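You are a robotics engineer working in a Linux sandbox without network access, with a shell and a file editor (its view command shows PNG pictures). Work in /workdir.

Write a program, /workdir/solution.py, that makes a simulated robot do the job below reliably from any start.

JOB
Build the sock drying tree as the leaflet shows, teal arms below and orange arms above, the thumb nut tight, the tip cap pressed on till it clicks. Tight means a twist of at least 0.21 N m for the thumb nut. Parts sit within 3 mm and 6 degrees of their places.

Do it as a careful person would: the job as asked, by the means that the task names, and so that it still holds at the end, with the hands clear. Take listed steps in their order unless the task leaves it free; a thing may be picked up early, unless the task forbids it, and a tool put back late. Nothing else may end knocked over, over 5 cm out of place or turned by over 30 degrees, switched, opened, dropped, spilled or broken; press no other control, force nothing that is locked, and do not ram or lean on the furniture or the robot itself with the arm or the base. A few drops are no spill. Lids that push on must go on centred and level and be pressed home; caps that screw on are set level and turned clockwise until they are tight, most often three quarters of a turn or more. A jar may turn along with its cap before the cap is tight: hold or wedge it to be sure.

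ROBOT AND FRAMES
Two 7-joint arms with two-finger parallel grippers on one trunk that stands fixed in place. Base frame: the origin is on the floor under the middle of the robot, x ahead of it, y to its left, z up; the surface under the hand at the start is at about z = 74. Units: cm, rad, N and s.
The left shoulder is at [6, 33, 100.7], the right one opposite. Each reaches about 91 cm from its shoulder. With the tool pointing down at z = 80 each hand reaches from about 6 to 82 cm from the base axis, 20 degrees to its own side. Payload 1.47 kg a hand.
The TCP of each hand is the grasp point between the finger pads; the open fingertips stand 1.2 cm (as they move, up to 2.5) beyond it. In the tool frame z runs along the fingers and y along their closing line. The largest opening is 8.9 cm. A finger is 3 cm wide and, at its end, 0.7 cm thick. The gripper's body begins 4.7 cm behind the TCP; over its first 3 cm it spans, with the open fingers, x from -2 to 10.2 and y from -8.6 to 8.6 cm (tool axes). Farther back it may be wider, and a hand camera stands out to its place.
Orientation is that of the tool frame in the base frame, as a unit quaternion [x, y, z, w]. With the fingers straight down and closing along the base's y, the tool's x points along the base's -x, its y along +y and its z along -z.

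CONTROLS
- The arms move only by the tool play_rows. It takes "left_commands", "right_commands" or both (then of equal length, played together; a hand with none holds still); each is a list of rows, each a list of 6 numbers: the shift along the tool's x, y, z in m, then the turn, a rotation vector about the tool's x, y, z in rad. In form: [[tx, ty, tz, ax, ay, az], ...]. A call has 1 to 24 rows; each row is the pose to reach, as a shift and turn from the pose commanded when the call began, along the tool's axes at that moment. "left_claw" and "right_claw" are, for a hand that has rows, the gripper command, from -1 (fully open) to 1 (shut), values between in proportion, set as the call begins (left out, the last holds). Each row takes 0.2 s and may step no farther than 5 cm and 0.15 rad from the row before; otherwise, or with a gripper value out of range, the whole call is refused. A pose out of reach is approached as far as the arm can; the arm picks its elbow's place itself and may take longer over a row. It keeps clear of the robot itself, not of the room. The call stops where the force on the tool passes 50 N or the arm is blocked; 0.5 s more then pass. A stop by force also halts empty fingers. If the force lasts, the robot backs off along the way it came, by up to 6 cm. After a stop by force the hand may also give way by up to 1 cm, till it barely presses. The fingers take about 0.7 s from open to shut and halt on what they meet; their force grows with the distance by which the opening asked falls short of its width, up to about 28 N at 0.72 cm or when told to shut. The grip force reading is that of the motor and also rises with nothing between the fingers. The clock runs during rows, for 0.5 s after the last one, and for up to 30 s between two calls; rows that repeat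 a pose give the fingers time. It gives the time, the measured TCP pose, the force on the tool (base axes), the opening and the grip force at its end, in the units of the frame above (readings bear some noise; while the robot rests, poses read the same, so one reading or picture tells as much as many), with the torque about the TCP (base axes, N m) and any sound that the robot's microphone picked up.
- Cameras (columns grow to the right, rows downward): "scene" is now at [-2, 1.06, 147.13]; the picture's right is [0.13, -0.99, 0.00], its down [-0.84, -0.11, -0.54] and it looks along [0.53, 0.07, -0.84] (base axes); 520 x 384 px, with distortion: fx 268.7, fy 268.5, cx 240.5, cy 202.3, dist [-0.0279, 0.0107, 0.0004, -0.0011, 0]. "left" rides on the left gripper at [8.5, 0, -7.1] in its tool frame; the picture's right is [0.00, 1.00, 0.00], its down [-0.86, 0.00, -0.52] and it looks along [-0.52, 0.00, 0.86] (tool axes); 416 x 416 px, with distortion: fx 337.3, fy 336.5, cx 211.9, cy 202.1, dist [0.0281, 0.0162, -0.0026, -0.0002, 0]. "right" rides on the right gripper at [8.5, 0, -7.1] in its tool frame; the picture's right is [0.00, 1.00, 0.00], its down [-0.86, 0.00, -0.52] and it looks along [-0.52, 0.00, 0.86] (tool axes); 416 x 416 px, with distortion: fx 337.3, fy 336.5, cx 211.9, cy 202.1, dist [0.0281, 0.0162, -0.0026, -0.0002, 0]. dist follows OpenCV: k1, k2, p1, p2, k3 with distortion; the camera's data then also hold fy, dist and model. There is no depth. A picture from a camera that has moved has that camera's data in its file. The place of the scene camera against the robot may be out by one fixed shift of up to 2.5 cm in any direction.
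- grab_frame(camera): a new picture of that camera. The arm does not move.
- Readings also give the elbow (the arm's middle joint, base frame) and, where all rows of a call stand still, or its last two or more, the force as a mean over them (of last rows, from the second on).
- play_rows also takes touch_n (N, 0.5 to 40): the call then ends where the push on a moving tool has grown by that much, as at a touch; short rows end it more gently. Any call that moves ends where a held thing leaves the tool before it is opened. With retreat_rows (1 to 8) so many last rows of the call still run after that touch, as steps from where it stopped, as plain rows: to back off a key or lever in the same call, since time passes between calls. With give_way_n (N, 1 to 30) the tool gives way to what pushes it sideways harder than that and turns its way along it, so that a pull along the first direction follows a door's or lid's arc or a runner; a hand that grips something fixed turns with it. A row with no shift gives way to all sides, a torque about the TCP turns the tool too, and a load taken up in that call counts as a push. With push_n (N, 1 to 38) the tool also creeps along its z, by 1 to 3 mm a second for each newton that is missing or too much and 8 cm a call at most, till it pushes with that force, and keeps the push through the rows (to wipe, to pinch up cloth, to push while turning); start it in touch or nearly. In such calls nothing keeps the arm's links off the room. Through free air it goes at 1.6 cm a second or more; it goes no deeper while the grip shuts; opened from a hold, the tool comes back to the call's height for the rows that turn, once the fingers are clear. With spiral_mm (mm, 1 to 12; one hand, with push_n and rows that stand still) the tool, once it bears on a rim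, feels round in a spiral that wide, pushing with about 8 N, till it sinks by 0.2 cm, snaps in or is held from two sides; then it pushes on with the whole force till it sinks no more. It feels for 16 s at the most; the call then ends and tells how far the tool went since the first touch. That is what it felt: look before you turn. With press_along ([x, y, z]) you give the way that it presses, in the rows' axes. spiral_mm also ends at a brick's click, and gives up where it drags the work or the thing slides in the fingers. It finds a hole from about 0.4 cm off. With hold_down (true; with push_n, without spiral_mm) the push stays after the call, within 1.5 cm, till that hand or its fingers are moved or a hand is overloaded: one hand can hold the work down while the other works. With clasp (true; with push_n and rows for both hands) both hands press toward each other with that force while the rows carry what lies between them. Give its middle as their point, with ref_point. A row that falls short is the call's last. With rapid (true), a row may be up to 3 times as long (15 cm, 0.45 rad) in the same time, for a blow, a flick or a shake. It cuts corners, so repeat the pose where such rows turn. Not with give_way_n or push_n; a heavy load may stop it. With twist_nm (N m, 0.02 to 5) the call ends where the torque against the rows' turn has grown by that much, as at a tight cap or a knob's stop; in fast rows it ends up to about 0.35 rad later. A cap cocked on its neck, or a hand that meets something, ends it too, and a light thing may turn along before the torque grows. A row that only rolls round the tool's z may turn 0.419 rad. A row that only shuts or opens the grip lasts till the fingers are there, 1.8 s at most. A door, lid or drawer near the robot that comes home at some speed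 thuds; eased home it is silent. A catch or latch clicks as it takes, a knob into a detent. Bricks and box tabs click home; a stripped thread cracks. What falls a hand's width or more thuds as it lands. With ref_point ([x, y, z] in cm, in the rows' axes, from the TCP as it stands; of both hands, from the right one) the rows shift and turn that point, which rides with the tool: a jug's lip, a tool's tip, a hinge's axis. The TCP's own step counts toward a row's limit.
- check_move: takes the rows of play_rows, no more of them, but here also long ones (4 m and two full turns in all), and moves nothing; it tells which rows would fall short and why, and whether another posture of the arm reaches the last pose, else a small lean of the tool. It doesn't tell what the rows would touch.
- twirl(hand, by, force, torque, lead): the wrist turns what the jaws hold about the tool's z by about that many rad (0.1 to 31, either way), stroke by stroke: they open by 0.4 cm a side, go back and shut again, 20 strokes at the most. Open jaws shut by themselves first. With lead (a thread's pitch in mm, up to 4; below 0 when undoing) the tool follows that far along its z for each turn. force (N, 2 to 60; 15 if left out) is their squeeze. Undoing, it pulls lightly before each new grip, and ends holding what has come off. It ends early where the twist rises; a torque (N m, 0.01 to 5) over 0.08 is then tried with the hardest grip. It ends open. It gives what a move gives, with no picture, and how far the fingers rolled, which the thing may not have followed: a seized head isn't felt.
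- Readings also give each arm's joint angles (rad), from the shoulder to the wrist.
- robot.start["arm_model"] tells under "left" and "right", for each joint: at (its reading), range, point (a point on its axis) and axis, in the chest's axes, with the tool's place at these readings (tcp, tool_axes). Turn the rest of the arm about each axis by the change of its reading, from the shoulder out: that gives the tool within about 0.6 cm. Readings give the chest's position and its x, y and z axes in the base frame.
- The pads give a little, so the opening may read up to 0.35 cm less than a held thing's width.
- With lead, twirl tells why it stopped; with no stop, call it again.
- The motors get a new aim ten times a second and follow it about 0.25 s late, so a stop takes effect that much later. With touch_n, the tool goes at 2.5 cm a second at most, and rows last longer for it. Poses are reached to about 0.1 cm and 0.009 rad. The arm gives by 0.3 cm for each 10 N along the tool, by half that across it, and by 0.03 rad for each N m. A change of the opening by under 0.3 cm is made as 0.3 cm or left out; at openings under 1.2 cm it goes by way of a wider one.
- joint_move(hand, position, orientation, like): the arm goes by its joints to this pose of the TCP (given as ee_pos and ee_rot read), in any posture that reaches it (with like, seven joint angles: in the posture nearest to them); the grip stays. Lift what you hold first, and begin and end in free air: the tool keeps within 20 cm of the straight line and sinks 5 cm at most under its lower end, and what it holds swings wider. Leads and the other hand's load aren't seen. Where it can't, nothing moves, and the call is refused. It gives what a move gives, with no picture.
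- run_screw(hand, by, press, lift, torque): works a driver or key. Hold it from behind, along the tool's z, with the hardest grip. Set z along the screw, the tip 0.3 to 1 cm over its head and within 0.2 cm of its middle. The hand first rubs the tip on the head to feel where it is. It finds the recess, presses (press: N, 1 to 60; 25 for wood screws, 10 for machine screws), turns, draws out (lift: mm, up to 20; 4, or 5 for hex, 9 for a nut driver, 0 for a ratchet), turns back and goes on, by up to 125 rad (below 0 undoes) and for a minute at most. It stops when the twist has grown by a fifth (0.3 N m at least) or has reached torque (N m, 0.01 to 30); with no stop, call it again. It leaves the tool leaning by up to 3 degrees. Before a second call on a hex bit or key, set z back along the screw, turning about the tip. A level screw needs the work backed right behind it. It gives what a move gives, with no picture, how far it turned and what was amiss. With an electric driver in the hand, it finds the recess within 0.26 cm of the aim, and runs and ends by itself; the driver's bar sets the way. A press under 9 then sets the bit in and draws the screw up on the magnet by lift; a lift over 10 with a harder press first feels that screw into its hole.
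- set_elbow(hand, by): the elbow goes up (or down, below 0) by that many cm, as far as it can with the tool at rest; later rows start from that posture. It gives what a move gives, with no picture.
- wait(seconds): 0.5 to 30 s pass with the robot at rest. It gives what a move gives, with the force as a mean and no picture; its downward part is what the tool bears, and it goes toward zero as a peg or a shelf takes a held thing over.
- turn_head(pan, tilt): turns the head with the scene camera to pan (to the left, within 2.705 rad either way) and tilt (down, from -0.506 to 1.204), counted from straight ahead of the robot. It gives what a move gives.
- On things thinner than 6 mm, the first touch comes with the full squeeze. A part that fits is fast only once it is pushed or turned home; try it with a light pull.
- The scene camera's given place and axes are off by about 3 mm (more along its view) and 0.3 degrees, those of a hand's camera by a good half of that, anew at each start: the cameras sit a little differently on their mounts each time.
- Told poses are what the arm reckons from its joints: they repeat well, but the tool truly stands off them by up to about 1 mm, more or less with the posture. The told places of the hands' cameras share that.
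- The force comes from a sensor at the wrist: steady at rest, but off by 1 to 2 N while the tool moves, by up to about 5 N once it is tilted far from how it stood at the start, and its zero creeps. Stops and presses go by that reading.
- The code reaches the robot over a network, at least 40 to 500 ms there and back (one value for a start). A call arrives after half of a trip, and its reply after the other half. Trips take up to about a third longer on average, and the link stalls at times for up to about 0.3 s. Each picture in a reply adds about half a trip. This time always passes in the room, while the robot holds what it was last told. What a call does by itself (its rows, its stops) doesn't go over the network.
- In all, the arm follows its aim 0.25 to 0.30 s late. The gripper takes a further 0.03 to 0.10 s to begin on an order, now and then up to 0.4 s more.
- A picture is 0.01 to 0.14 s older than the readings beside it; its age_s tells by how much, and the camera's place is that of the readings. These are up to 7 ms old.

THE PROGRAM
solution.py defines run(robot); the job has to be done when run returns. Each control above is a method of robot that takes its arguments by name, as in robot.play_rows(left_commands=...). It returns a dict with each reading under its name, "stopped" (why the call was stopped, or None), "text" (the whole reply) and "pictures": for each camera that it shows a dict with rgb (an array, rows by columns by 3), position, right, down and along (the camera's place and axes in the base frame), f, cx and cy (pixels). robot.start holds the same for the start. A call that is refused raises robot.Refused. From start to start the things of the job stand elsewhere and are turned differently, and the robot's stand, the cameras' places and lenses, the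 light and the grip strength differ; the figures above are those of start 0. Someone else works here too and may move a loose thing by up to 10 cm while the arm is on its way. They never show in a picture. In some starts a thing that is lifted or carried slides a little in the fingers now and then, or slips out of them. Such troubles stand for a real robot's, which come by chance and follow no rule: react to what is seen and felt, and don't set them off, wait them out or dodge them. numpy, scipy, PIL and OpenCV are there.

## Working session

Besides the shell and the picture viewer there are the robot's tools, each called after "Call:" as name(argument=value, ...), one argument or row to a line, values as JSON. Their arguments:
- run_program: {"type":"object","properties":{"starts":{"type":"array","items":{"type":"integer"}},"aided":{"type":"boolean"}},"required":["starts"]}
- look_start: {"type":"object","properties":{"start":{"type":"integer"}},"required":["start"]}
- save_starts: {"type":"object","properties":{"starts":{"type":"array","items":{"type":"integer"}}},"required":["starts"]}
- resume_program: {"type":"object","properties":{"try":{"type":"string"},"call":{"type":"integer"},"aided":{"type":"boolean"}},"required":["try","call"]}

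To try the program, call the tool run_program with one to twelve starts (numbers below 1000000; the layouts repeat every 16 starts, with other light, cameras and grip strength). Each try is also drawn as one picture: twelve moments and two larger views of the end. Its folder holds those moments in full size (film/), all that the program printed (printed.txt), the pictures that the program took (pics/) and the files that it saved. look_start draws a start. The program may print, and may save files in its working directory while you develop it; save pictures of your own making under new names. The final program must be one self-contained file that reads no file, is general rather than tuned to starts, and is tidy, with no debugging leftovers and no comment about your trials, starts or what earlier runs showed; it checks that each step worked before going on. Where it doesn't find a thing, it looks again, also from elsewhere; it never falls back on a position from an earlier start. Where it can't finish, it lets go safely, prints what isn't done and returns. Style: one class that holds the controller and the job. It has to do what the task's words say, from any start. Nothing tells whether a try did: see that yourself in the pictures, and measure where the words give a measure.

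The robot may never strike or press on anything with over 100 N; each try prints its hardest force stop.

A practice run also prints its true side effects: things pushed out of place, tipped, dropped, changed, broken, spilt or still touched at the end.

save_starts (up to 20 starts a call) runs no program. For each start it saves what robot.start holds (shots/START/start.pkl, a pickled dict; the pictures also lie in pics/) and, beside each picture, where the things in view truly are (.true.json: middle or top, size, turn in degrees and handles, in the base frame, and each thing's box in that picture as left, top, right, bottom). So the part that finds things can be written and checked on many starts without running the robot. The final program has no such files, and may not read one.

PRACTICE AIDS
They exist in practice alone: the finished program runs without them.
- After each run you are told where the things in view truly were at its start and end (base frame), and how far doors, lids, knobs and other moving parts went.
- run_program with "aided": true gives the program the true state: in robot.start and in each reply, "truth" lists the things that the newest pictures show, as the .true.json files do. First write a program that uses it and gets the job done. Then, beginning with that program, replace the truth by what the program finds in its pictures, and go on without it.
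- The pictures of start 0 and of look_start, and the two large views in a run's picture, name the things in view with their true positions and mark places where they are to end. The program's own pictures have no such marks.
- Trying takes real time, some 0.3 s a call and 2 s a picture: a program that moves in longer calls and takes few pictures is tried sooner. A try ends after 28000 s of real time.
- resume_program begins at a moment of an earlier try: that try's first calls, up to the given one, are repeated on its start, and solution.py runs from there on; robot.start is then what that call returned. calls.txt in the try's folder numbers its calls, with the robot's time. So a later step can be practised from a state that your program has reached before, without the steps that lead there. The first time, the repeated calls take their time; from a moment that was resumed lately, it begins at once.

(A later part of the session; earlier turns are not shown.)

Call:
run_program(
  starts=[16,17,19,23],
  aided=true,
)

```text
start 16: the program ran to its end; ended at 1248 s after 536 calls; force stops 0; side effects: none; picture: runs/026_start16/film.png
truly, at the start (base frame, cm): long spacer middle [50.8, 15.0, 78.9], turned -136.0 degrees; teal hub middle [53.6, 40.8, 76.0], turned 71.0 degrees; teal clip arm middle [31.3, 30.1, 77.3], turned -108.0 degrees; teal clip arm middle [36.8, 28.3, 77.5], turned 90.0 degrees; teal clip arm middle [43.7, 43.5, 76.6], turned 117.0 degrees; teal clip arm middle [45.8, 28.3, 77.5], turned 90.0 degrees; lock disc middle [54.3, 27.7, 76.3], turned -90.0 degrees; short spacer middle [57.1, 2.9, 77.7], turned -9.0 degrees; orange hub middle [57.5, -37.7, 75.5], turned 155.0 degrees; orange clip arm middle [32.3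, -20.3, 77.5], turned -90.0 degrees; orange clip arm middle [36.5, -16.7, 77.4], turned -75.0 degrees; orange clip arm middle [38.8, -32.5, 76.9], turned -148.0 degrees; orange clip arm middle [43.0, -23.4, 77.2], turned -113.0 degrees; lock disc middle [54.3, -21.3, 76.3], turned -90.0 degrees; thumb nut middle [32.1, 17.7, 75.9], turned 95.0 degrees; yellow tip cap middle [32.2, 8.2, 76.2], turned 22.0 degrees
truly, at the end (base frame, cm): long spacer middle [44.9, 3.2, 81.9], turned -22.0 degrees; teal hub middle [44.9, 3.2, 86.5], turned 180.0 degrees; teal clip arm middle [44.9, 11.3, 86.4], turned 90.0 degrees; teal clip arm middle [44.9, -4.9, 86.4], turned -90.0 degrees; teal clip arm middle [36.8, 3.2, 86.4], turned 180.0 degrees; teal clip arm middle [53.0, 3.2, 86.4], turned 0.0 degrees; lock disc middle [44.9, 3.3, 88.5], turned -4.0 degrees; short spacer middle [44.9, 3.2, 91.3], turned 94.0 degrees; orange hub middle [44.9, 3.2, 94.6], turned -91.0 degrees; orange clip arm middle [40.3, 7.9, 94.5], turned 134.0 degrees; orange clip arm middle [40.2, -1.4, 94.5], turned -136.0 degrees; orange clip arm middle [49.5, -1.5, 94.5], turned -46.0 degrees; orange clip arm middle [49.6, 7.8, 94.5], turned 44.0 degrees; lock disc middle [44.9, 3.2, 96.6], turned 21.0 degrees; thumb nut middle [44.9, 3.2, 97.6], turned -162.0 degrees; yellow tip cap middle [44.9, 3.2, 99.7], turned 7.0 degrees
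The tree is built.
 real 2009 cpu 73 twist 0.37

start 17: the program ran to its end; ended at 1345 s after 541 calls; force stops 0; side effects: none; picture: runs/026_start17/film.png
truly, at the start (base frame, cm): long spacer middle [57.7, 17.5, 75.4], turned 91.0 degrees; teal hub middle [53.4, 49.2, 75.5], turned 172.0 degrees; teal clip arm middle [27.3, 33.3, 77.5], turned 90.0 degrees; teal clip arm middle [31.8, 33.3, 77.5], turned 90.0 degrees; teal clip arm middle [36.3, 33.3, 77.5], turned 90.0 degrees; teal clip arm middle [44.4, 37.6, 76.9], turned 91.0 degrees; lock disc middle [49.3, 32.7, 76.3], turned -90.0 degrees; short spacer middle [46.0, -5.6, 77.7], turned 6.0 degrees; orange hub middle [30.7, -25.8, 76.0], turned -24.0 degrees; orange clip arm middle [27.3, -15.4, 77.5], turned -90.0 degrees; orange clip arm middle [38.5, -16.1, 76.9], turned -26.0 degrees; orange clip arm middle [48.8, -34.4, 75.7], turned 59.0 degrees; orange clip arm middle [48.3, -24.4, 76.9], turned 137.0 degrees; lock disc middle [49.3, -16.3, 76.3], turned -90.0 degrees; thumb nut middle [30.9, -6.3, 75.9], turned 50.0 degrees; yellow tip cap middle [40.0, -8.3, 76.2], turned 135.0 degrees
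truly, at the end (base frame, cm): long spacer middle [39.8, 8.2, 81.9], turned 41.0 degrees; teal hub middle [39.7, 8.2, 86.5], turned 87.0 degrees; teal clip arm middle [40.2, 16.3, 86.4], turned 87.0 degrees; teal clip arm middle [39.4, 0.2, 86.4], turned -92.0 degrees; teal clip arm middle [47.8, 7.8, 86.4], turned -3.0 degrees; teal clip arm middle [31.7, 8.6, 86.4], turned 177.0 degrees; lock disc middle [39.7, 8.2, 88.5], turned -14.0 degrees; short spacer middle [39.7, 8.2, 91.3], turned -66.0 degrees; orange hub middle [39.7, 8.2, 94.6], turned 87.0 degrees; orange clip arm middle [44.1, 3.3, 94.5], turned -48.0 degrees; orange clip arm middle [34.8, 3.9, 94.5], turned -138.0 degrees; orange clip arm middle [44.6, 12.6, 94.5], turned 42.0 degrees; orange clip arm middle [35.3, 13.1, 94.5], turned 132.0 degrees; lock disc middle [39.8, 8.2, 96.6], turned 94.0 degrees; thumb nut middle [39.7, 8.2, 97.6], turned -60.0 degrees; yellow tip cap middle [39.7, 8.2, 99.7], turned 74.0 degrees
The tree is built.
 real 2306 cpu 63 twist 0.43

start 19: the program ran to its end; ended at 1445 s after 658 calls; force stops 0; side effects: pressed on wall left with the arm or base; picture: runs/026_start19/film.png
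truly, at the start (base frame, cm): long spacer middle [61.1, 5.4, 77.7], turned -167.0 degrees; teal hub middle [35.3, 45.1, 76.0], turned 27.0 degrees; teal clip arm middle [32.3, 33.3, 77.5], turned 90.0 degrees; teal clip arm middle [36.8, 33.3, 77.5], turned 90.0 degrees; teal clip arm middle [51.5, 48.0, 76.6], turned 107.0 degrees; teal clip arm middle [45.8, 33.3, 77.5], turned 90.0 degrees; lock disc middle [54.3, 32.7, 76.3], turned -90.0 degrees; short spacer middle [51.8, -7.3, 77.7], turned 126.0 degrees; orange hub middle [54.0, -29.1, 76.0], turned -111.0 degrees; orange clip arm middle [35.0, -26.2, 76.9], turned 41.0 degrees; orange clip arm middle [34.1, -18.6, 76.9], turned -177.0 degrees; orange clip arm middle [47.1, -22.3, 76.9], turned 0.0 degrees; orange clip arm middle [45.8, -15.3, 77.5], turned -90.0 degrees; lock disc middle [54.3, -16.3, 76.3], turned -90.0 degrees; thumb nut middle [42.8, -3.3, 75.9], turned 171.0 degrees; yellow tip cap middle [30.9, 13.0, 76.2], turned 49.0 degrees
truly, at the end (base frame, cm): long spacer middle [44.8, 8.2, 81.9], turned -29.0 degrees; teal hub middle [44.8, 8.3, 86.5], turned 90.0 degrees; teal clip arm middle [44.8, 16.4, 86.5], turned 90.0 degrees; teal clip arm middle [44.8, 0.2, 86.4], turned -90.0 degrees; teal clip arm middle [36.8, 8.3, 86.4], turned -180.0 degrees; teal clip arm middle [52.9, 8.2, 86.4], turned -1.0 degrees; lock disc middle [44.8, 8.4, 96.6], turned 20.0 degrees; short spacer middle [44.9, 8.3, 91.3], turned -121.0 degrees; orange hub middle [44.8, 8.3, 94.6], turned -91.0 degrees; orange clip arm middle [49.4, 3.5, 94.5], turned -46.0 degrees; orange clip arm middle [39.9, 4.0, 94.5], turned -140.0 degrees; orange clip arm middle [40.5, 13.2, 94.5], turned 131.0 degrees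; orange clip arm middle [49.6, 12.8, 94.5], turned 43.0 degrees; lock disc middle [44.9, 8.3, 88.5], turned 75.0 degrees; thumb nut middle [44.8, 8.3, 97.6], turned 122.0 degrees; yellow tip cap middle [44.8, 8.3, 99.7], turned 177.0 degrees
The tree is built.
 real 2268 cpu 127 twist 0.33

start 23: the program ran to its end; ended at 870 s after 407 calls; force stops 0; side effects: none; picture: runs/026_start23/film.png
truly, at the start (base frame, cm): long spacer middle [60.6, 29.0, 77.7], turned -81.0 degrees; teal hub middle [50.5, 49.5, 75.5], turned 93.0 degrees; teal clip arm middle [62.1, 44.0, 75.1], turned 48.0 degrees; teal clip arm middle [36.8, 33.3, 77.5], turned 90.0 degrees; teal clip arm middle [41.3, 33.3, 77.5], turned 90.0 degrees; teal clip arm middle [45.8, 33.3, 77.5], turned 90.0 degrees; lock disc middle [54.3, 32.7, 76.3], turned -90.0 degrees; short spacer middle [58.2, 5.3, 77.7], turned -159.0 degrees; orange hub middle [61.1, -32.6, 74.8], turned -77.0 degrees; orange clip arm middle [36.7, -17.3, 77.5], turned 70.0 degrees; orange clip arm middle [44.4, -28.8, 76.9], turned 74.0 degrees; orange clip arm middle [60.9, -13.5, 75.7], turned -101.0 degrees; orange clip arm middle [57.4, -25.9, 76.9], turned 180.0 degrees; lock disc middle [54.3, -16.3, 76.3], turned -90.0 degrees; thumb nut middle [28.0, 34.0, 75.5], turned 132.0 degrees; yellow tip cap middle [30.3, 8.9, 76.2], turned -51.0 degrees
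truly, at the end (base frame, cm): long spacer middle [45.0, 8.0, 81.9], turned 24.0 degrees; teal hub middle [45.0, 8.0, 86.6], turned 1.0 degrees; teal clip arm middle [53.0, 8.2, 86.3], turned 1.0 degrees; teal clip arm middle [37.0, 7.8, 86.2], turned -179.0 degrees; teal clip arm middle [34.7, 21.0, 75.7], turned 110.0 degrees; teal clip arm middle [44.8, 16.0, 85.9], turned 91.0 degrees; lock disc middle [54.3, 32.7, 76.3], turned -90.0 degrees; short spacer middle [33.0, -4.8, 77.7], turned -69.0 degrees; orange hub middle [61.1, -32.6, 74.8], turned -77.0 degrees; orange clip arm middle [36.7, -17.3, 77.5], turned 70.0 degrees; orange clip arm middle [44.4, -28.8, 76.9], turned 74.0 degrees; orange clip arm middle [60.9, -13.5, 75.7], turned -101.0 degrees; orange clip arm middle [57.4, -25.9, 76.9], turned 180.0 degrees; lock disc middle [54.3, -16.3, 76.3], turned -90.0 degrees; thumb nut middle [28.0, 34.0, 75.5], turned 132.0 degrees; yellow tip cap middle [46.8, 33.4, 76.2], turned 78.0 degrees
Not done: teal arm, lock disc, short spacer, orange hub, orange arm, orange arm, orange arm, orange arm, lock disc, thumb nut, tip cap, tightening the thumb nut
~~~^^^^^^
  File "solution.py", line 1565, in add
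    p=SockTree.add(s,name); show(s,p); print(f'== {len(s.fitted())} t={s.reply["t"]} calls={s.robot.k}')
  File "solution.py", line 1500, in add
    raise RuntimeError(f"the {name} could not be fitted")
RuntimeError: the teal arm could not be fitted
 real 1202 cpu 99 twist 0.00
```

```bash
cd /workdir && ls && wc -l src/*.py && ls runs | tail -12
```

```text
ba.py
core.py
crop.py
data.py
dev.py
e1.py
e2.py
e3.py
e4.py
geo.py
lib0.py
m2.py
m3.py
meas.py
mk.py
mont.py
pics
proto_base.py
runs
shots
solution.py
src
src_bak1
start0
t1.py
t2.py
t3.py
t4.py
t5.py
t6.py
t7.py
t8.py
t9.py
v
vis.py
  328 src/a_geom.py
  343 src/b_vision.py
  248 src/c_motion.py
  122 src/d_setup.py
  217 src/e_job.py
  267 src/f_build.py
    1 src/z_run.py
 1526 total
018_start20
019_start20
020_start20
021_start20
022_start20
023_start20
024_start20
025_start20
026_start16
026_start17
026_start19
026_start23
```

```bash
cd /workdir && cat src/a_geom.py
```

```text
"""Builds the sock drying tree with two arms.

Lengths are in cm and poses are 4 x 4 matrices in the base frame. The parts are
found by their colours, measured by fitting their edges in the hand cameras'
pictures, and carried along paths that are checked against a model of the table.
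"""
import itertools
import math
from types import SimpleNamespace as Record

import cv2
import numpy as np
from scipy.spatial.transform import Rotation

X, Y, Z = np.eye(3)
DOWN = np.diag([-1.0, 1.0, -1.0])
SIDE = {"left": 1, "right": -1}
OTHER = {"left": "right", "right": "left"}
TABLE_TOP, BOARD_TOP = 74.0, 75.2
WIDEST = 8.89


# ---------------------------------------------------------------- geometry

def unit(v):
    v = np.asarray(v, float)
    return v / (np.linalg.norm(v, axis=-1, keepdims=True) + 1e-12)


def turn(axis, degrees):
    return cv2.Rodrigues(np.asarray(axis, float) * math.radians(degrees))[0]


def pose(position=(0, 0, 0), rotation=None):
    t = np.eye(4)
    t[:3, 3] = position
    if rotation is not None:
        t[:3, :3] = rotation
    return t


def spin(axis, degrees):
    return pose(rotation=turn(axis, degrees))


def inverse(t):
    return pose(-t[:3, :3].T @ t[:3, 3], t[:3, :3].T)


def apply(t, points):
    return np.asarray(points) @ t[:3, :3].T + t[:3, 3]


def step_pose(step):
    """The pose that a shift and a rotation vector stand for."""
    return pose(step[:3], cv2.Rodrigues(np.asarray(step[3:], float))[0])


def step_between(a, b):
    """The shift and rotation vector that lead from pose a to pose b, in a's axes."""
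    d = inverse(a) @ b
    return np.concatenate([d[:3, 3], Rotation.from_matrix(d[:3, :3]).as_rotvec()])


def apart(a, b):
    """The distance and the angle in degrees between two poses."""
    step = step_between(a, b)
    return np.linalg.norm(step[:3]), math.degrees(np.linalg.norm(step[3:]))


def straight(a, b, pace):
    """Poses on the straight way from a to b, at most pace apart."""
    step = step_between(a, b)
    count = max(1, math.ceil(max(np.linalg.norm(step[:3]) / pace, np.linalg.norm(step[3:]) / 0.13)))
    return [a @ step_pose(step * k / count) for k in range(1, count + 1)]


def block(low, high):
    return Record(round=False, frame=pose(np.add(low, high) / 2), half=np.subtract(high, low) / 2)


def drum(radius, bottom, top):
    return Record(round=True, frame=pose(Z * (bottom + top) / 2), half=np.array([radius, radius, (top - bottom) / 2]))


def placed(solids, t):
    return [Record(round=s.round, frame=t @ s.frame, half=s.half) for s in solids]


def balls_in(low, high, radius):
    """Balls (x, y, z, radius) that fill a box."""
    spans = [np.linspace(a + radius, b - radius, 1 + math.ceil(max(0, b - a - 2 * radius - 1e-6) / (1.3 * radius)))
             for a, b in zip(low, high)]
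    return np.array([[*centre, radius] for centre in itertools.product(*spans)])


def moved(balls, t):
    return np.hstack([apply(t, balls[:, :3]), balls[:, 3:]])


def stack(solids):
    return Record(frames=np.array([s.frame for s in solids]), half=np.array([s.half for s in solids]),
                  round=np.array([s.round for s in solids]))


def clearance(balls, world):
    """The least gap between the balls and a stack of solids, or 5 if it is more."""
    centres, reach = world.frames[:, :3, 3], np.einsum("mij,mj->mi", np.abs(world.frames[:, :3, :3]), world.half) + 5
    low, high = (balls[:, :3] - balls[:, 3:]).min(0), (balls[:, :3] + balls[:, 3:]).max(0)
    near = ((centres + reach > low) & (centres - reach < high)).all(1)
    q = np.abs((balls[:, :3] - centres[near, None]) @ world.frames[near, :3, :3])
    drums = world.round[near]
    q[drums, :, 0] = np.hypot(q[drums, :, 0], q[drums, :, 1])
    q[drums, :, 1] = 0
    q -= world.half[near, None]
    gaps = np.linalg.norm(np.maximum(q, 0), axis=2) + np.minimum(q.max(2), 0) - balls[:, 3]
    return gaps.min(initial=5.0)


def hidden(points, eye, solids):
    """Tells for each point whether a solid stands between it and the eye."""
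    out = np.zeros(len(points), bool)
    for s in solids:
        back = inverse(s.frame)
        p = apply(back, points)
        d = apply(back, eye) - p + 1e-9
        first, second = (-s.half - p) / d, (s.half - p) / d
        near, far = np.minimum(first, second), np.maximum(first, second)
        if s.round:
            a, b = (d[:, :2] ** 2).sum(1), (p[:, :2] * d[:, :2]).sum(1)
            root = np.sqrt(np.maximum(b * b - a * ((p[:, :2] ** 2).sum(1) - s.half[0] ** 2), 0))
            near[:, :2], far[:, :2] = ((-b - root) / a)[:, None], ((-b + root) / a)[:, None]
        out |= np.maximum(near.max(1), 0) < np.minimum(far.min(1), 1) - 1e-4
    return out


# ------------------------------------------------------------------ shapes
# An edge is a row of: point, tangent, the normals of its two faces, bevel.
# A profile is a row of: radius, height and the normal's two parts, on a turned surface.

def segment(p, q, a, b, bevel=0.0):
    p, q = np.asarray(p, float), np.asarray(q, float)
    count = max(8 if bevel else 4, round(np.linalg.norm(q - p) / 0.3))
    s = (np.arange(count)[:, None] + 0.9) / (count + 0.8)
    return np.hstack([p + s * (q - p), np.tile([*unit(q - p), *a, *b, bevel], (count, 1))])


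def ring(radius, z, up, side=1):
    count = max(24, round(radius * 18))
    out = np.array([[math.cos(a), math.sin(a), 0] for a in np.arange(count) * 2 * math.pi / count])
    return np.hstack([out * radius + Z * z, np.cross(Z, out), np.tile(Z * up, (count, 1)), out * side, np.zeros((count, 1))])


def box_edges(low, high, bevel=0.0, skip=None):
    """The edges of a box, without those of the face skip = (axis, sign)."""
    ends = {-1: np.add(low, bevel), 1: np.subtract(high, bevel)}
    rows = []
    for (i, j, k), sj, sk in itertools.product(((0, 1, 2), (1, 0, 2), (2, 0, 1)), (-1, 1), (-1, 1)):
        if skip not in ((j, sj), (k, sk)):
            p = ends[-1].copy()
            p[j], p[k] = ends[sj][j], ends[sk][k]
            q = p.copy()
            q[i] = ends[1][i]
            rows.append(segment(p, q, np.eye(3)[k] * sk, np.eye(3)[j] * sj, bevel))
    return np.vstack(rows)


def square_rim(centre, width, degrees, up):
    rows = []
    for k in range(4):
        out, along = turn(Z, degrees + 90 * k)[:, :2].T * width / 2
        rows.append(segment(centre + out - along, centre + out + along, Z * up, -unit(out)))
    return np.vstack(rows)


def wall(radius, bottom, top):
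    return np.array([[radius, z, 1, 0] for z in np.linspace(bottom, top, 4 + round((top - bottom) * 3))[1:-1]])


def turned_shape(kind, colour, radius, height, edges, profile=None):
    h = height / 2
    r = min(radius, h, 0.7)
    balls = balls_in([-radius, -radius, -h], [radius, radius, h], r)
    balls[:, :2] *= np.minimum(1, (radius - r) / (np.hypot(balls[:, 0], balls[:, 1]) + 1e-9))[:, None]
    return Record(kind=kind, colour=colour, width=2 * radius, height=height, edges=np.vstack(edges), balls=balls,
                  profile=wall(radius, -h, h) if profile is None else profile, solids=[drum(radius, -h, h)])


def tube_shape(kind, colour, radius, bore, height):
    edges = [ring(r, up * height / 2, up, side) for r, side in ((radius, 1), (bore, -1)) for up in (1, -1)]
    return turned_shape(kind, colour, radius, height, edges)


def hub_shape(colour, radius, socket_turn):
    edges = []
    for up in (1, -1):
        edges += [ring(radius, up * 0.8, up), square_rim(Z * up * 0.8, 1.27, 0, up)]
        edges += [square_rim(turn(Z, socket_turn + 90 * k) @ [2.0, 0, up * 0.8], 0.85, socket_turn, up) for k in range(4)]
    shape = turned_shape("hub", colour, radius, 1.6, edges)
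    shape.sockets = [spin(Z, socket_turn + 90 * k) @ pose([2.0, 0, 0.8]) for k in range(4)]
    return shape


def cap_shape():
    dome = [[math.cos(a), 0.05 + math.sin(a), math.cos(a), math.sin(a)] for a in np.radians(np.arange(4, 90, 6))]
    return turned_shape("cap", "yellow", 1.0, 2.1, [ring(1.0, -1.05, -1)], np.vstack([wall(1.0, -1.05, 0.05), dome]))


def arm_shape(colour, length, clips):
    """An arm: the origin is where the peg meets the bar, x runs along the bar and z is up."""
    bar, peg = ([-0.38, -0.5, 0], [length - 0.38, 0.5, 0.81]), ([-0.38, -0.38, -1.4], [0.38, 0.38, 0])
    prongs = [([x - 0.55, -0.3, -2.7], [x + 0.55, 0.3, 0]) for x in clips]
    return Record(kind="arm", colour=colour, width=1.0, length=length, clips=clips, profile=np.zeros((0, 4)),
                  edges=np.vstack([box_edges(*bar, 0.1), box_edges(*peg, skip=(2, 1))]),
                  solids=[block(np.add(bar[0], 0.04), np.subtract(bar[1], 0.04))] + [block(*b) for b in [peg] + prongs],
                  balls=np.vstack([balls_in(*bar, 0.4), balls_in(*peg, 0.38)] + [balls_in(*b, 0.3) for b in prongs]))


def stand_shape():
    """The foot with its pole: the origin is on the board, under the pole."""
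    pole = [-0.59, -0.59, 2.95], [0.59, 0.59, SHOULDER]
    return Record(kind="stand", profile=np.vstack([wall(1.77, 1.2, 2.1), wall(0.38, SHOULDER, POLE_TOP - 0.3)]),
                  edges=np.vstack([ring(8.42, 2.25, 1), ring(8.03, 2.25, 1, -1), box_edges(*pole, skip=(2, -1)), ring(0.29, POLE_TOP, 1)]),
                  solids=[drum(8.4, 0, 2.2), drum(1.77, 0, 2.95), block(*pole), drum(0.3, SHOULDER, POLE_TOP - 0.05)])


def leaflet_shape():
    """The leaflet on its easel: the origin is the middle of its lower edge."""
    lean = spin(Y, 30)
    corners, front = apply(lean, [[0, -21, 0], [0, 21, 0], [0, 21, 30], [0, -21, 30]]), -lean[:3, 0]
    sides = [segment(p, q, front, unit(0.05 * unit((p + q) / 2 - corners.mean(0)) - front)) for p, q in zip(corners, np.roll(corners, 1, 0))]
    return Record(edges=np.vstack(sides)[::3], profile=np.zeros((0, 4)), lean=lean,
                  solids=placed([block([0.1, -20.9, 0.1], [0.6, 20.9, 29.9])], lean) + [block([0.2, -21.5, -0.5], [14, 21.5, -0.1])])


def board_solids():
    """The table and the work board with its racks, from the middle of the foot."""
    solids = [block([-80, -120, -10], [80, 120, TABLE_TOP - BOARD_TOP]), block([-16, -39, -5], [14, 39, 0])]
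    solids += [block([-14.5, y - 0.3, 0], [3, y + 0.3, 3.25]) for y in (30.85, 20.6, -20.6, -27.85)]
    for side in (1, -1):
        solids += placed([drum(0.7, 0, 1.5)], pose([9.5, side * 17, 0])) + placed([drum(1.9, 0, 0.8)], pose([9.45, side * 24.5, 0]))
    return solids


SHOULDER, POLE_TOP = 21.5, 24.35
STAND, LEAFLET = stand_shape(), leaflet_shape()
SHAPES = {
    "long spacer": tube_shape("spacer", "white", 1.4, 0.9, 7.5),
    "short spacer": tube_shape("spacer", "white", 1.4, 0.9, 5.0),
    "teal hub": hub_shape("teal", 2.9, 0),
    "orange hub": hub_shape("orange", 2.8, 45),
    "teal arm": arm_shape("teal", 12.75, (4.0, 7.3, 10.6)),
    "orange arm": arm_shape("orange", 9.75, (4.0, 7.6)),
    "lock disc": tube_shape("disc", "grey", 2.8, 0.9, 0.6),
    "thumb nut": tube_shape("nut", "black", 1.5, 0.425, 1.4),
    "tip cap": cap_shape(),
}
STEPS = ["long spacer", "teal hub", *["teal arm"] * 4, "lock disc", "short spacer",
         "orange hub", *["orange arm"] * 4, "lock disc", "thumb nut", "tip cap"]
LEVELS = [2.95, 10.45, *[12.1] * 4, 13.0, 13.6, 18.6, *[20.2] * 4, 21.15, 21.7, 23.45]
THREAD_LENGTH, THREAD_PITCH = 0.7, 0.125
TIGHT = 0.21

# Spots to look at, from the middle of the foot: x, y, and the heading and slant of the view.
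INNER_SPOTS = [(4, 3, 130, 35), (-8, 5, 40, 30)]
OUTER_SPOTS = [(9, 14, 180, 14), (7, 35, 180, 14), (-3, 33, 135, 14), (-7, 27, 60, 14)]


# ----------------------------------------------------------------- gripper

def fingertip(gap):
    """How far the fingertips stand beyond the TCP at this opening."""
    return math.sqrt(5.5 ** 2 - (gap / 2 - 0.9) ** 2) - 3.0


def finger_boxes(gap):
    tip, boxes = fingertip(gap), []
    for half_width, thickness, start, end in ((1.5, 0.7, 1.2, 0), (1.5, 1.5, 4.5, 1), (1.3, 2.8, 6.5, 4), (1.3, 4.2, 9.5, 5.5)):
        for a, b in ((gap / 2, gap / 2 + thickness), (-gap / 2 - thickness, -gap / 2)):
            boxes.append(([-half_width, a, tip - start], [half_width, b, tip - end]))
    return boxes


BODY_BALLS = np.vstack([balls_in(low, high, radius) for low, high, radius in (
    ([-2.3, -4.8, -7], [2.3, 4.8, -4.7], 1.0), ([-3.2, -5, -10], [3.2, 5, -6.2], 1.5), ([-3.9, -5, -17], [3.9, 5, -9], 2.5),
    ([-5.7, -2.5, -12], [-2, 2.5, -8.2], 1.0), ([6.8, -2, -10], [10.6, 2, -5.8], 1.0), ([3, -1.5, -13], [9.5, 1.5, -8.5], 1.5))])


def hand_balls(gap):
    """The gripper with its camera as balls in the tool frame."""
    corners = [[x, y * side, fingertip(gap), 0] for x in (-1.5, 1.5) for y in (gap / 2, gap / 2 + 0.6) for side in (1, -1)]
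    fingers = [balls_in(low, high, min(high[1] - low[1], 2.6) / 2) for low, high in finger_boxes(gap)]
    return np.vstack([corners, *fingers, BODY_BALLS])


def strain(posture):
    """A cost that grows as the wrist nears the end of its roll and as the arm stretches."""
    return 0.1 * abs(posture[6]) + 3 * max(0, abs(posture[6]) - 2.4) + 0.5 * max(0, 1.2 - posture[3])


def grasps(shape):
    """Ways to hold the shape: the tool's pose in the shape's frame, the width and a cost.

    A rough grasp is good enough to move the thing, but not to fit it.
    """
    ways = []

    def add(spot, rotation, width, aside, depth, cost, rough=False):
        tool = pose(spot, rotation) @ pose([-aside, 0, depth - fingertip(width)])
        ways.append(Record(tool=tool, pinch=pose(spot, rotation), width=width, cost=cost, rough=rough))

    if shape.kind == "arm":
        end = shape.length - 0.38
        for heading, lean in itertools.product((0, 180), range(-45, 46, 15)):
            rotation = turn(Y, lean) @ turn(Z, heading) @ DOWN
            for x, depth in itertools.product(np.arange(-1, end + 1, 0.5), (1.6, 1.0, 0.6)):
                cost = 0.25 * max(x, 6 - x) + abs(lean) / 60 + 0.8 / depth
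                add([x, 0, 0.4], rotation, 1.0, 0, depth, cost, rough=not 3 <= x < end - 1)
            add([end / 2, 0, 0.4], turn(X, 180) @ rotation, 1.0, 0, 0.2, 2 + abs(lean) / 60, rough=True)
            for x, side, depth in itertools.product(shape.clips, (90, -90), (0.7, 0.37)):
                add([x, 0, -0.95], turn(X, side) @ rotation, 3.5, 0, depth, 0.25 * x + abs(lean) / 60 + 0.8 / depth)
        return ways
    spots = {"spacer": (shape.height / 2 - 1.0, 0), "cap": (-0.2,)}.get(shape.kind, (0,))
    for (k, z), heading, lean, depth in itertools.product(enumerate(spots), range(0, 360, 15), range(-90, 91, 15), (1.2, 0.9, 0.6, 0.4, 0.2)):
        for aside in (0, -0.8 * np.sign(lean)) if 0 < abs(lean) < 90 else (0,):
            add(Z * z, turn(Z, heading) @ turn(Y, lean) @ DOWN, shape.width, aside, depth,
                abs(lean) / 30 + 0.6 / depth + 0.3 * k + 0.3 * abs(aside))
    return ways
```

```bash
cd /workdir && cat src/c_motion.py
```

```text
class SockTree:
    """The controller of both arms and the job that they do."""

    def __init__(self, robot):
        self.robot = robot
        self.reply = robot.start
        self.model = robot.start["arm_model"]
        self.chest = pose(robot.start["chest position"], np.array(robot.start["chest axes"]).T)
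        self.aim = {hand: self.tool(hand) for hand in SIDE}
        self.mount = {hand: inverse(self.tool(hand)) @ make_view(robot.start["pictures"][hand]).told for hand in SIDE}
        self.mount_error = {hand: np.eye(4) for hand in SIDE}
        self.held = {hand: None for hand in SIDE}
        self.white = {}
        self.ground = [block([-80, -120, 60], [150, 120, BOARD_TOP + POLE_TOP + 0.5])]
        self.leaflet = []
        self.board = self.stand = None
        self.parts = [Record(name=name, shape=SHAPES[name], pose=None, seen=False, fitted=False, misses=[]) for name in STEPS]
        self.clicks, self.twist_borne = 0, 0.0
        self.random = np.random.default_rng(0)

    # ---------------------------------------------------------------- readings

    def tool(self, hand):
        return pose(self.reply[hand + "_ee_pos"], Rotation.from_quat(self.reply[hand + "_ee_rot"]).as_matrix())

    def joints(self, hand):
        return np.array(self.reply[hand + "_joint angles"])

    def gap(self, hand):
        return self.reply[hand + "_finger_gap"]

    def force(self, hand):
        return np.array(self.reply[hand + "_contact_force"])

    # -------------------------------------------------------------- kinematics

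    def forward(self, hand, joints):
        """The tool's pose at these joint angles, and a point and the axis of each joint."""
        model, t, points, axes = self.model[hand], self.chest, [], []
        for point, axis, change in zip(np.array(model["point"]), np.array(model["axis"]), joints - model["at"]):
            points.append(apply(t, point))
            axes.append(t[:3, :3] @ axis)
            rotation = cv2.Rodrigues(axis * change)[0]
            t = t @ pose(point - rotation @ point, rotation)
        return t @ pose(model["tcp"], np.array(model["tool_axes"]).T), np.array(points), np.array(axes)

    def solve(self, hand, goal, joints):
        """The joint angles for the goal that are come to from these, or None if it is out of reach."""
        low, high = np.array(self.model[hand]["range"]).T + [[0.12], [-0.12]]
        low[3] = 0.55
        joints = joints.copy()
        for _ in range(40):
            t, points, axes = self.forward(hand, joints)
            error = (step_between(t, goal).reshape(2, 3) @ t[:3, :3].T).ravel() / [30, 30, 30, 1, 1, 1]
            if np.linalg.norm(error) < 0.003:
                joints[6] = (joints[6] + math.pi) % (2 * math.pi) - math.pi
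                return joints if low[6] < joints[6] < high[6] else None
            jacobian = np.vstack([np.cross(axes, t[:3, 3] - points).T / 30, axes.T])
            roll = error[3:] @ axes[6]
            if abs(roll) > 0.5:
                joints[6] += roll
                continue
            change = jacobian.T @ np.linalg.solve(jacobian @ jacobian.T + 0.002 * np.eye(6), error)
            joints += change / max(1, np.abs(change).max() / 0.25)
            joints[:6] = joints[:6].clip(low[:6], high[:6])
        return None

    def easy_posture(self, hand, goal):
        """The joint angles for the goal with the elbow up and out."""
        return self.solve(hand, goal, np.array([0.7, -0.35, -0.3, 2.1, -0.1, 1.3, -2.5]))

    def arm_balls(self, hand, joints):
        tool, points, _ = self.forward(hand, joints)
        chain = [points[3], points[5], apply(tool, [0, 0, -24.7]), apply(tool, [0, 0, -17])]
        return np.array([[*(a + (b - a) * f), 5.0] for a, b in zip(chain, chain[1:]) for f in np.linspace(0, 1, 7)])

    # ---------------------------------------------------------------- planning

    def things(self, *without):
        """The solids of the leaflet, the stand and the parts, wherever they are."""
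        solids = self.leaflet + ([] if self.stand is None else placed(STAND.solids, self.stand))
        for part in self.parts:
            if part.pose is not None and not any(part is other for other in without):
                solids += placed(part.shape.solids, part.pose)
        return solids

    def world(self, hand, *without):
        """All that this hand must keep clear of."""
        other_hand = placed([block([-6, -9, -30], [11, 9, 3])], self.aim[OTHER[hand]])
        return stack(self.ground + self.things(*without) + other_hand)

    def load_balls(self, hand, gap=None):
        """The hand and what it holds, in the tool frame."""
        balls, part = hand_balls(self.gap(hand) if gap is None else gap), self.held[hand]
        return balls if part is None else np.vstack([balls, moved(part.shape.balls, part.grip)])

    def sweep(self, hand, start, end):
        """Joint angles on the way between two postures, close enough for one row each."""
        count = 1
        while True:
            postures = [start + (end - start) * k / count for k in range(count + 1)]
            poses = [self.forward(hand, q)[0] for q in postures]
            worst = max(max(distance / 3.5, angle / 7.2) for distance, angle in map(apart, poses, poses[1:]))
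            if worst <= 1:
                return postures[1:], poses[1:]
            count = math.ceil(count * worst)

    def detours(self, hand, start, goal):
        """Lists of poses to go by, the simplest first."""
        shoulder = self.forward(hand, self.joints(hand))[1][0]

        def over(t, z, inward):
            position = t[:3, 3] + unit((shoulder - t[:3, 3]) * [1, 1, 0]) * inward
            return pose([*position[:2], max(z, position[2])], t[:3, :3])

        yield []
        for z, inward in itertools.product((92, 100, 106, 112), (0, 8)):
            yield from ([over(start, z, inward)], [over(goal, z, inward)], [over(start, z, inward), over(goal, z, inward)])
        for back in (6, 12):
            near = [t @ pose(-Z * back) for t in (start, goal)]
            yield [near[0], *(over(t, 108, 0) for t in near), near[1]]
        for _ in range(60):
            near = [pose(self.random.uniform([-8, -8, 0], [8, 8, 8])) @ t @ pose(-Z * self.random.uniform(0, 8)) for t in (start, goal)]
            high = [over(t, self.random.uniform(100, 116), self.random.uniform(0, 15)) for t in near]
            yield [near[0], *high, near[1]]

    def route(self, hand, goal):
        """Poses that lead the hand and its load to the goal through free air, or None."""
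        world, load, start = self.world(hand), self.load_balls(hand), self.aim[hand]
        ends = [(t[:3, 3], clearance(moved(load, t), world)) for t in (start, goal)]
        if ends[1][1] < 0.2:
            return None

        def free(q, t):
            margin = min(1.5, *(gap - 0.3 + 0.15 * np.linalg.norm(t[:3, 3] - end) for end, gap in ends))
            return clearance(moved(load, t), world) > margin and clearance(self.arm_balls(hand, q), world) > min(margin, 0.5)

        for stops in self.detours(hand, start, goal):
            joints, path = self.joints(hand), []
            for stop in [*stops, goal]:
                target = self.solve(hand, stop, joints)
                if target is None:
                    break
                postures, poses = self.sweep(hand, joints, target)
                if not all(map(free, postures, poses)):
                    break
                joints, path = target, path + poses + [stop]
            else:
                return path
        return None

    # ------------------------------------------------------------------ motion

    def send(self, hand, steps, gap=None, **options):
        """Plays steps from the hand's aim as one call; tells whether the tool got to the last one."""
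        call = {hand + "_commands": (np.array(steps) / [100, 100, 100, 1, 1, 1]).tolist(), **options}
        if gap is not None:
            call[hand + "_claw"] = float(np.clip(1 - 2 * gap / WIDEST, -1, 1))
        self.reply = self.robot.play_rows(**call)
        self.clicks += sum(line.startswith("heard") and ("snap" in line or "click" in line) for line in self.reply["text"].splitlines())
        goal = self.aim[hand] @ step_pose(steps[-1])
        distance, angle = apart(self.tool(hand), goal)
        in_step = not self.reply["stopped"] and "push_n" not in options and distance < 0.17 and angle < 1
        self.aim[hand] = goal if in_step else self.tool(hand)
        return not self.reply["stopped"] and distance < 0.4 and angle < 2

    def play(self, hand, poses, gap=None, **options):
        """Moves the tool through the poses; tells whether it got to the last one."""
        return all(self.send(hand, [step_between(self.aim[hand], t) for t in poses[first:first + 22]], gap, **options)
                   for first in range(0, len(poses), 22))

    def roll(self, hand, angle, pitch=0.0, **options):
        """Turns the tool about its own axis, along a thread of this pitch."""
        count = max(1, math.ceil(abs(angle) / 0.4))
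        return self.send(hand, [[0, 0, pitch * a / (2 * math.pi), 0, 0, a] for a in np.linspace(0, angle, count + 1)[1:]], **options)

    def trim(self, hand, goal):
        """Goes to the goal, and makes up for what the readings say is missing."""
        if not self.line(hand, goal):
            return False
        error = goal[:3, 3] - self.tool(hand)[:3, 3]
        return np.abs(error[:2]).max() < 0.055 or self.shift(hand, error)

    def line(self, hand, goal, pace=3.0, **options):
        return self.play(hand, straight(self.aim[hand], goal, pace), **options)

    def shift(self, hand, offset, pace=3.0, **options):
        return self.line(hand, pose(offset) @ self.aim[hand], pace, **options)

    def set_gap(self, hand, gap):
        if abs(self.gap(hand) - gap) > 0.3 or gap == 0:
            self.play(hand, [self.aim[hand]] * 3, gap)

    def travel(self, hand, goal):
        """Takes the hand to the goal on a checked path; tells whether it got there."""
        for _ in range(3):
            path = self.route(hand, goal)
            if path is None and self.relax(hand):
                path = self.route(hand, goal)
            if path is None:
                return False
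            if self.play(hand, path):
                return True
            if self.reply["stopped"]:
                return False
        return False

    def relax(self, hand):
        """Brings the elbow back to its easy place if there is room for it; tells whether it did."""
        t = self.aim[hand]
        posture = self.easy_posture(hand, t)
        if posture is None or not 0.2 < np.abs(posture - self.joints(hand)).max() < 3:
            return False
        world, load = self.world(hand), self.load_balls(hand)
        for q in np.linspace(self.joints(hand), posture, 12):
            if min(clearance(moved(load, self.forward(hand, q)[0]), world), clearance(self.arm_balls(hand, q), world)) < 2:
                return False
        try:
            self.reply = self.robot.joint_move(hand=hand, position=t[:3, 3].tolist(), like=posture.tolist(),
                                               orientation=Rotation.from_matrix(t[:3, :3]).as_quat().tolist())
        except self.robot.Refused:
            return False
        return True

    def park(self, hand):
        home = pose([30, SIDE[hand] * 46, 110], turn(Z, SIDE[hand] * 60) @ DOWN)
        if apart(self.aim[hand], home)[0] > 1 and self.travel(hand, home):
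            self.relax(hand)

    # ----------------------------------------------------------------- looking

    def look(self, camera):
        view = make_view(self.robot.grab_frame(camera=camera)["pictures"][camera])
        if camera in SIDE:
            view.hand, view.tool = camera, view.told @ inverse(self.mount[camera])
            view.frame = view.told @ self.mount_error[camera]
            view.fingers = placed([block(np.subtract(low, 0.08), np.add(high, 0.08)) for low, high in finger_boxes(self.gap(camera))], view.tool)
            if camera in self.white:
                sort_colours(view, self.white[camera])
        return view

    def viewpoint(self, hand, target, distance, heading, slant, aside=8.0):
        """The tool pose at which the camera sees the target from this heading, slanting from straight down."""
        sight = turn(Z, heading) @ turn(Y, -slant)
        camera = pose(target + sight @ Z * distance, sight @ turn(Y, -aside) @ np.array([Y, X, -Z]).T)
        return camera @ inverse(self.mount[hand])
```

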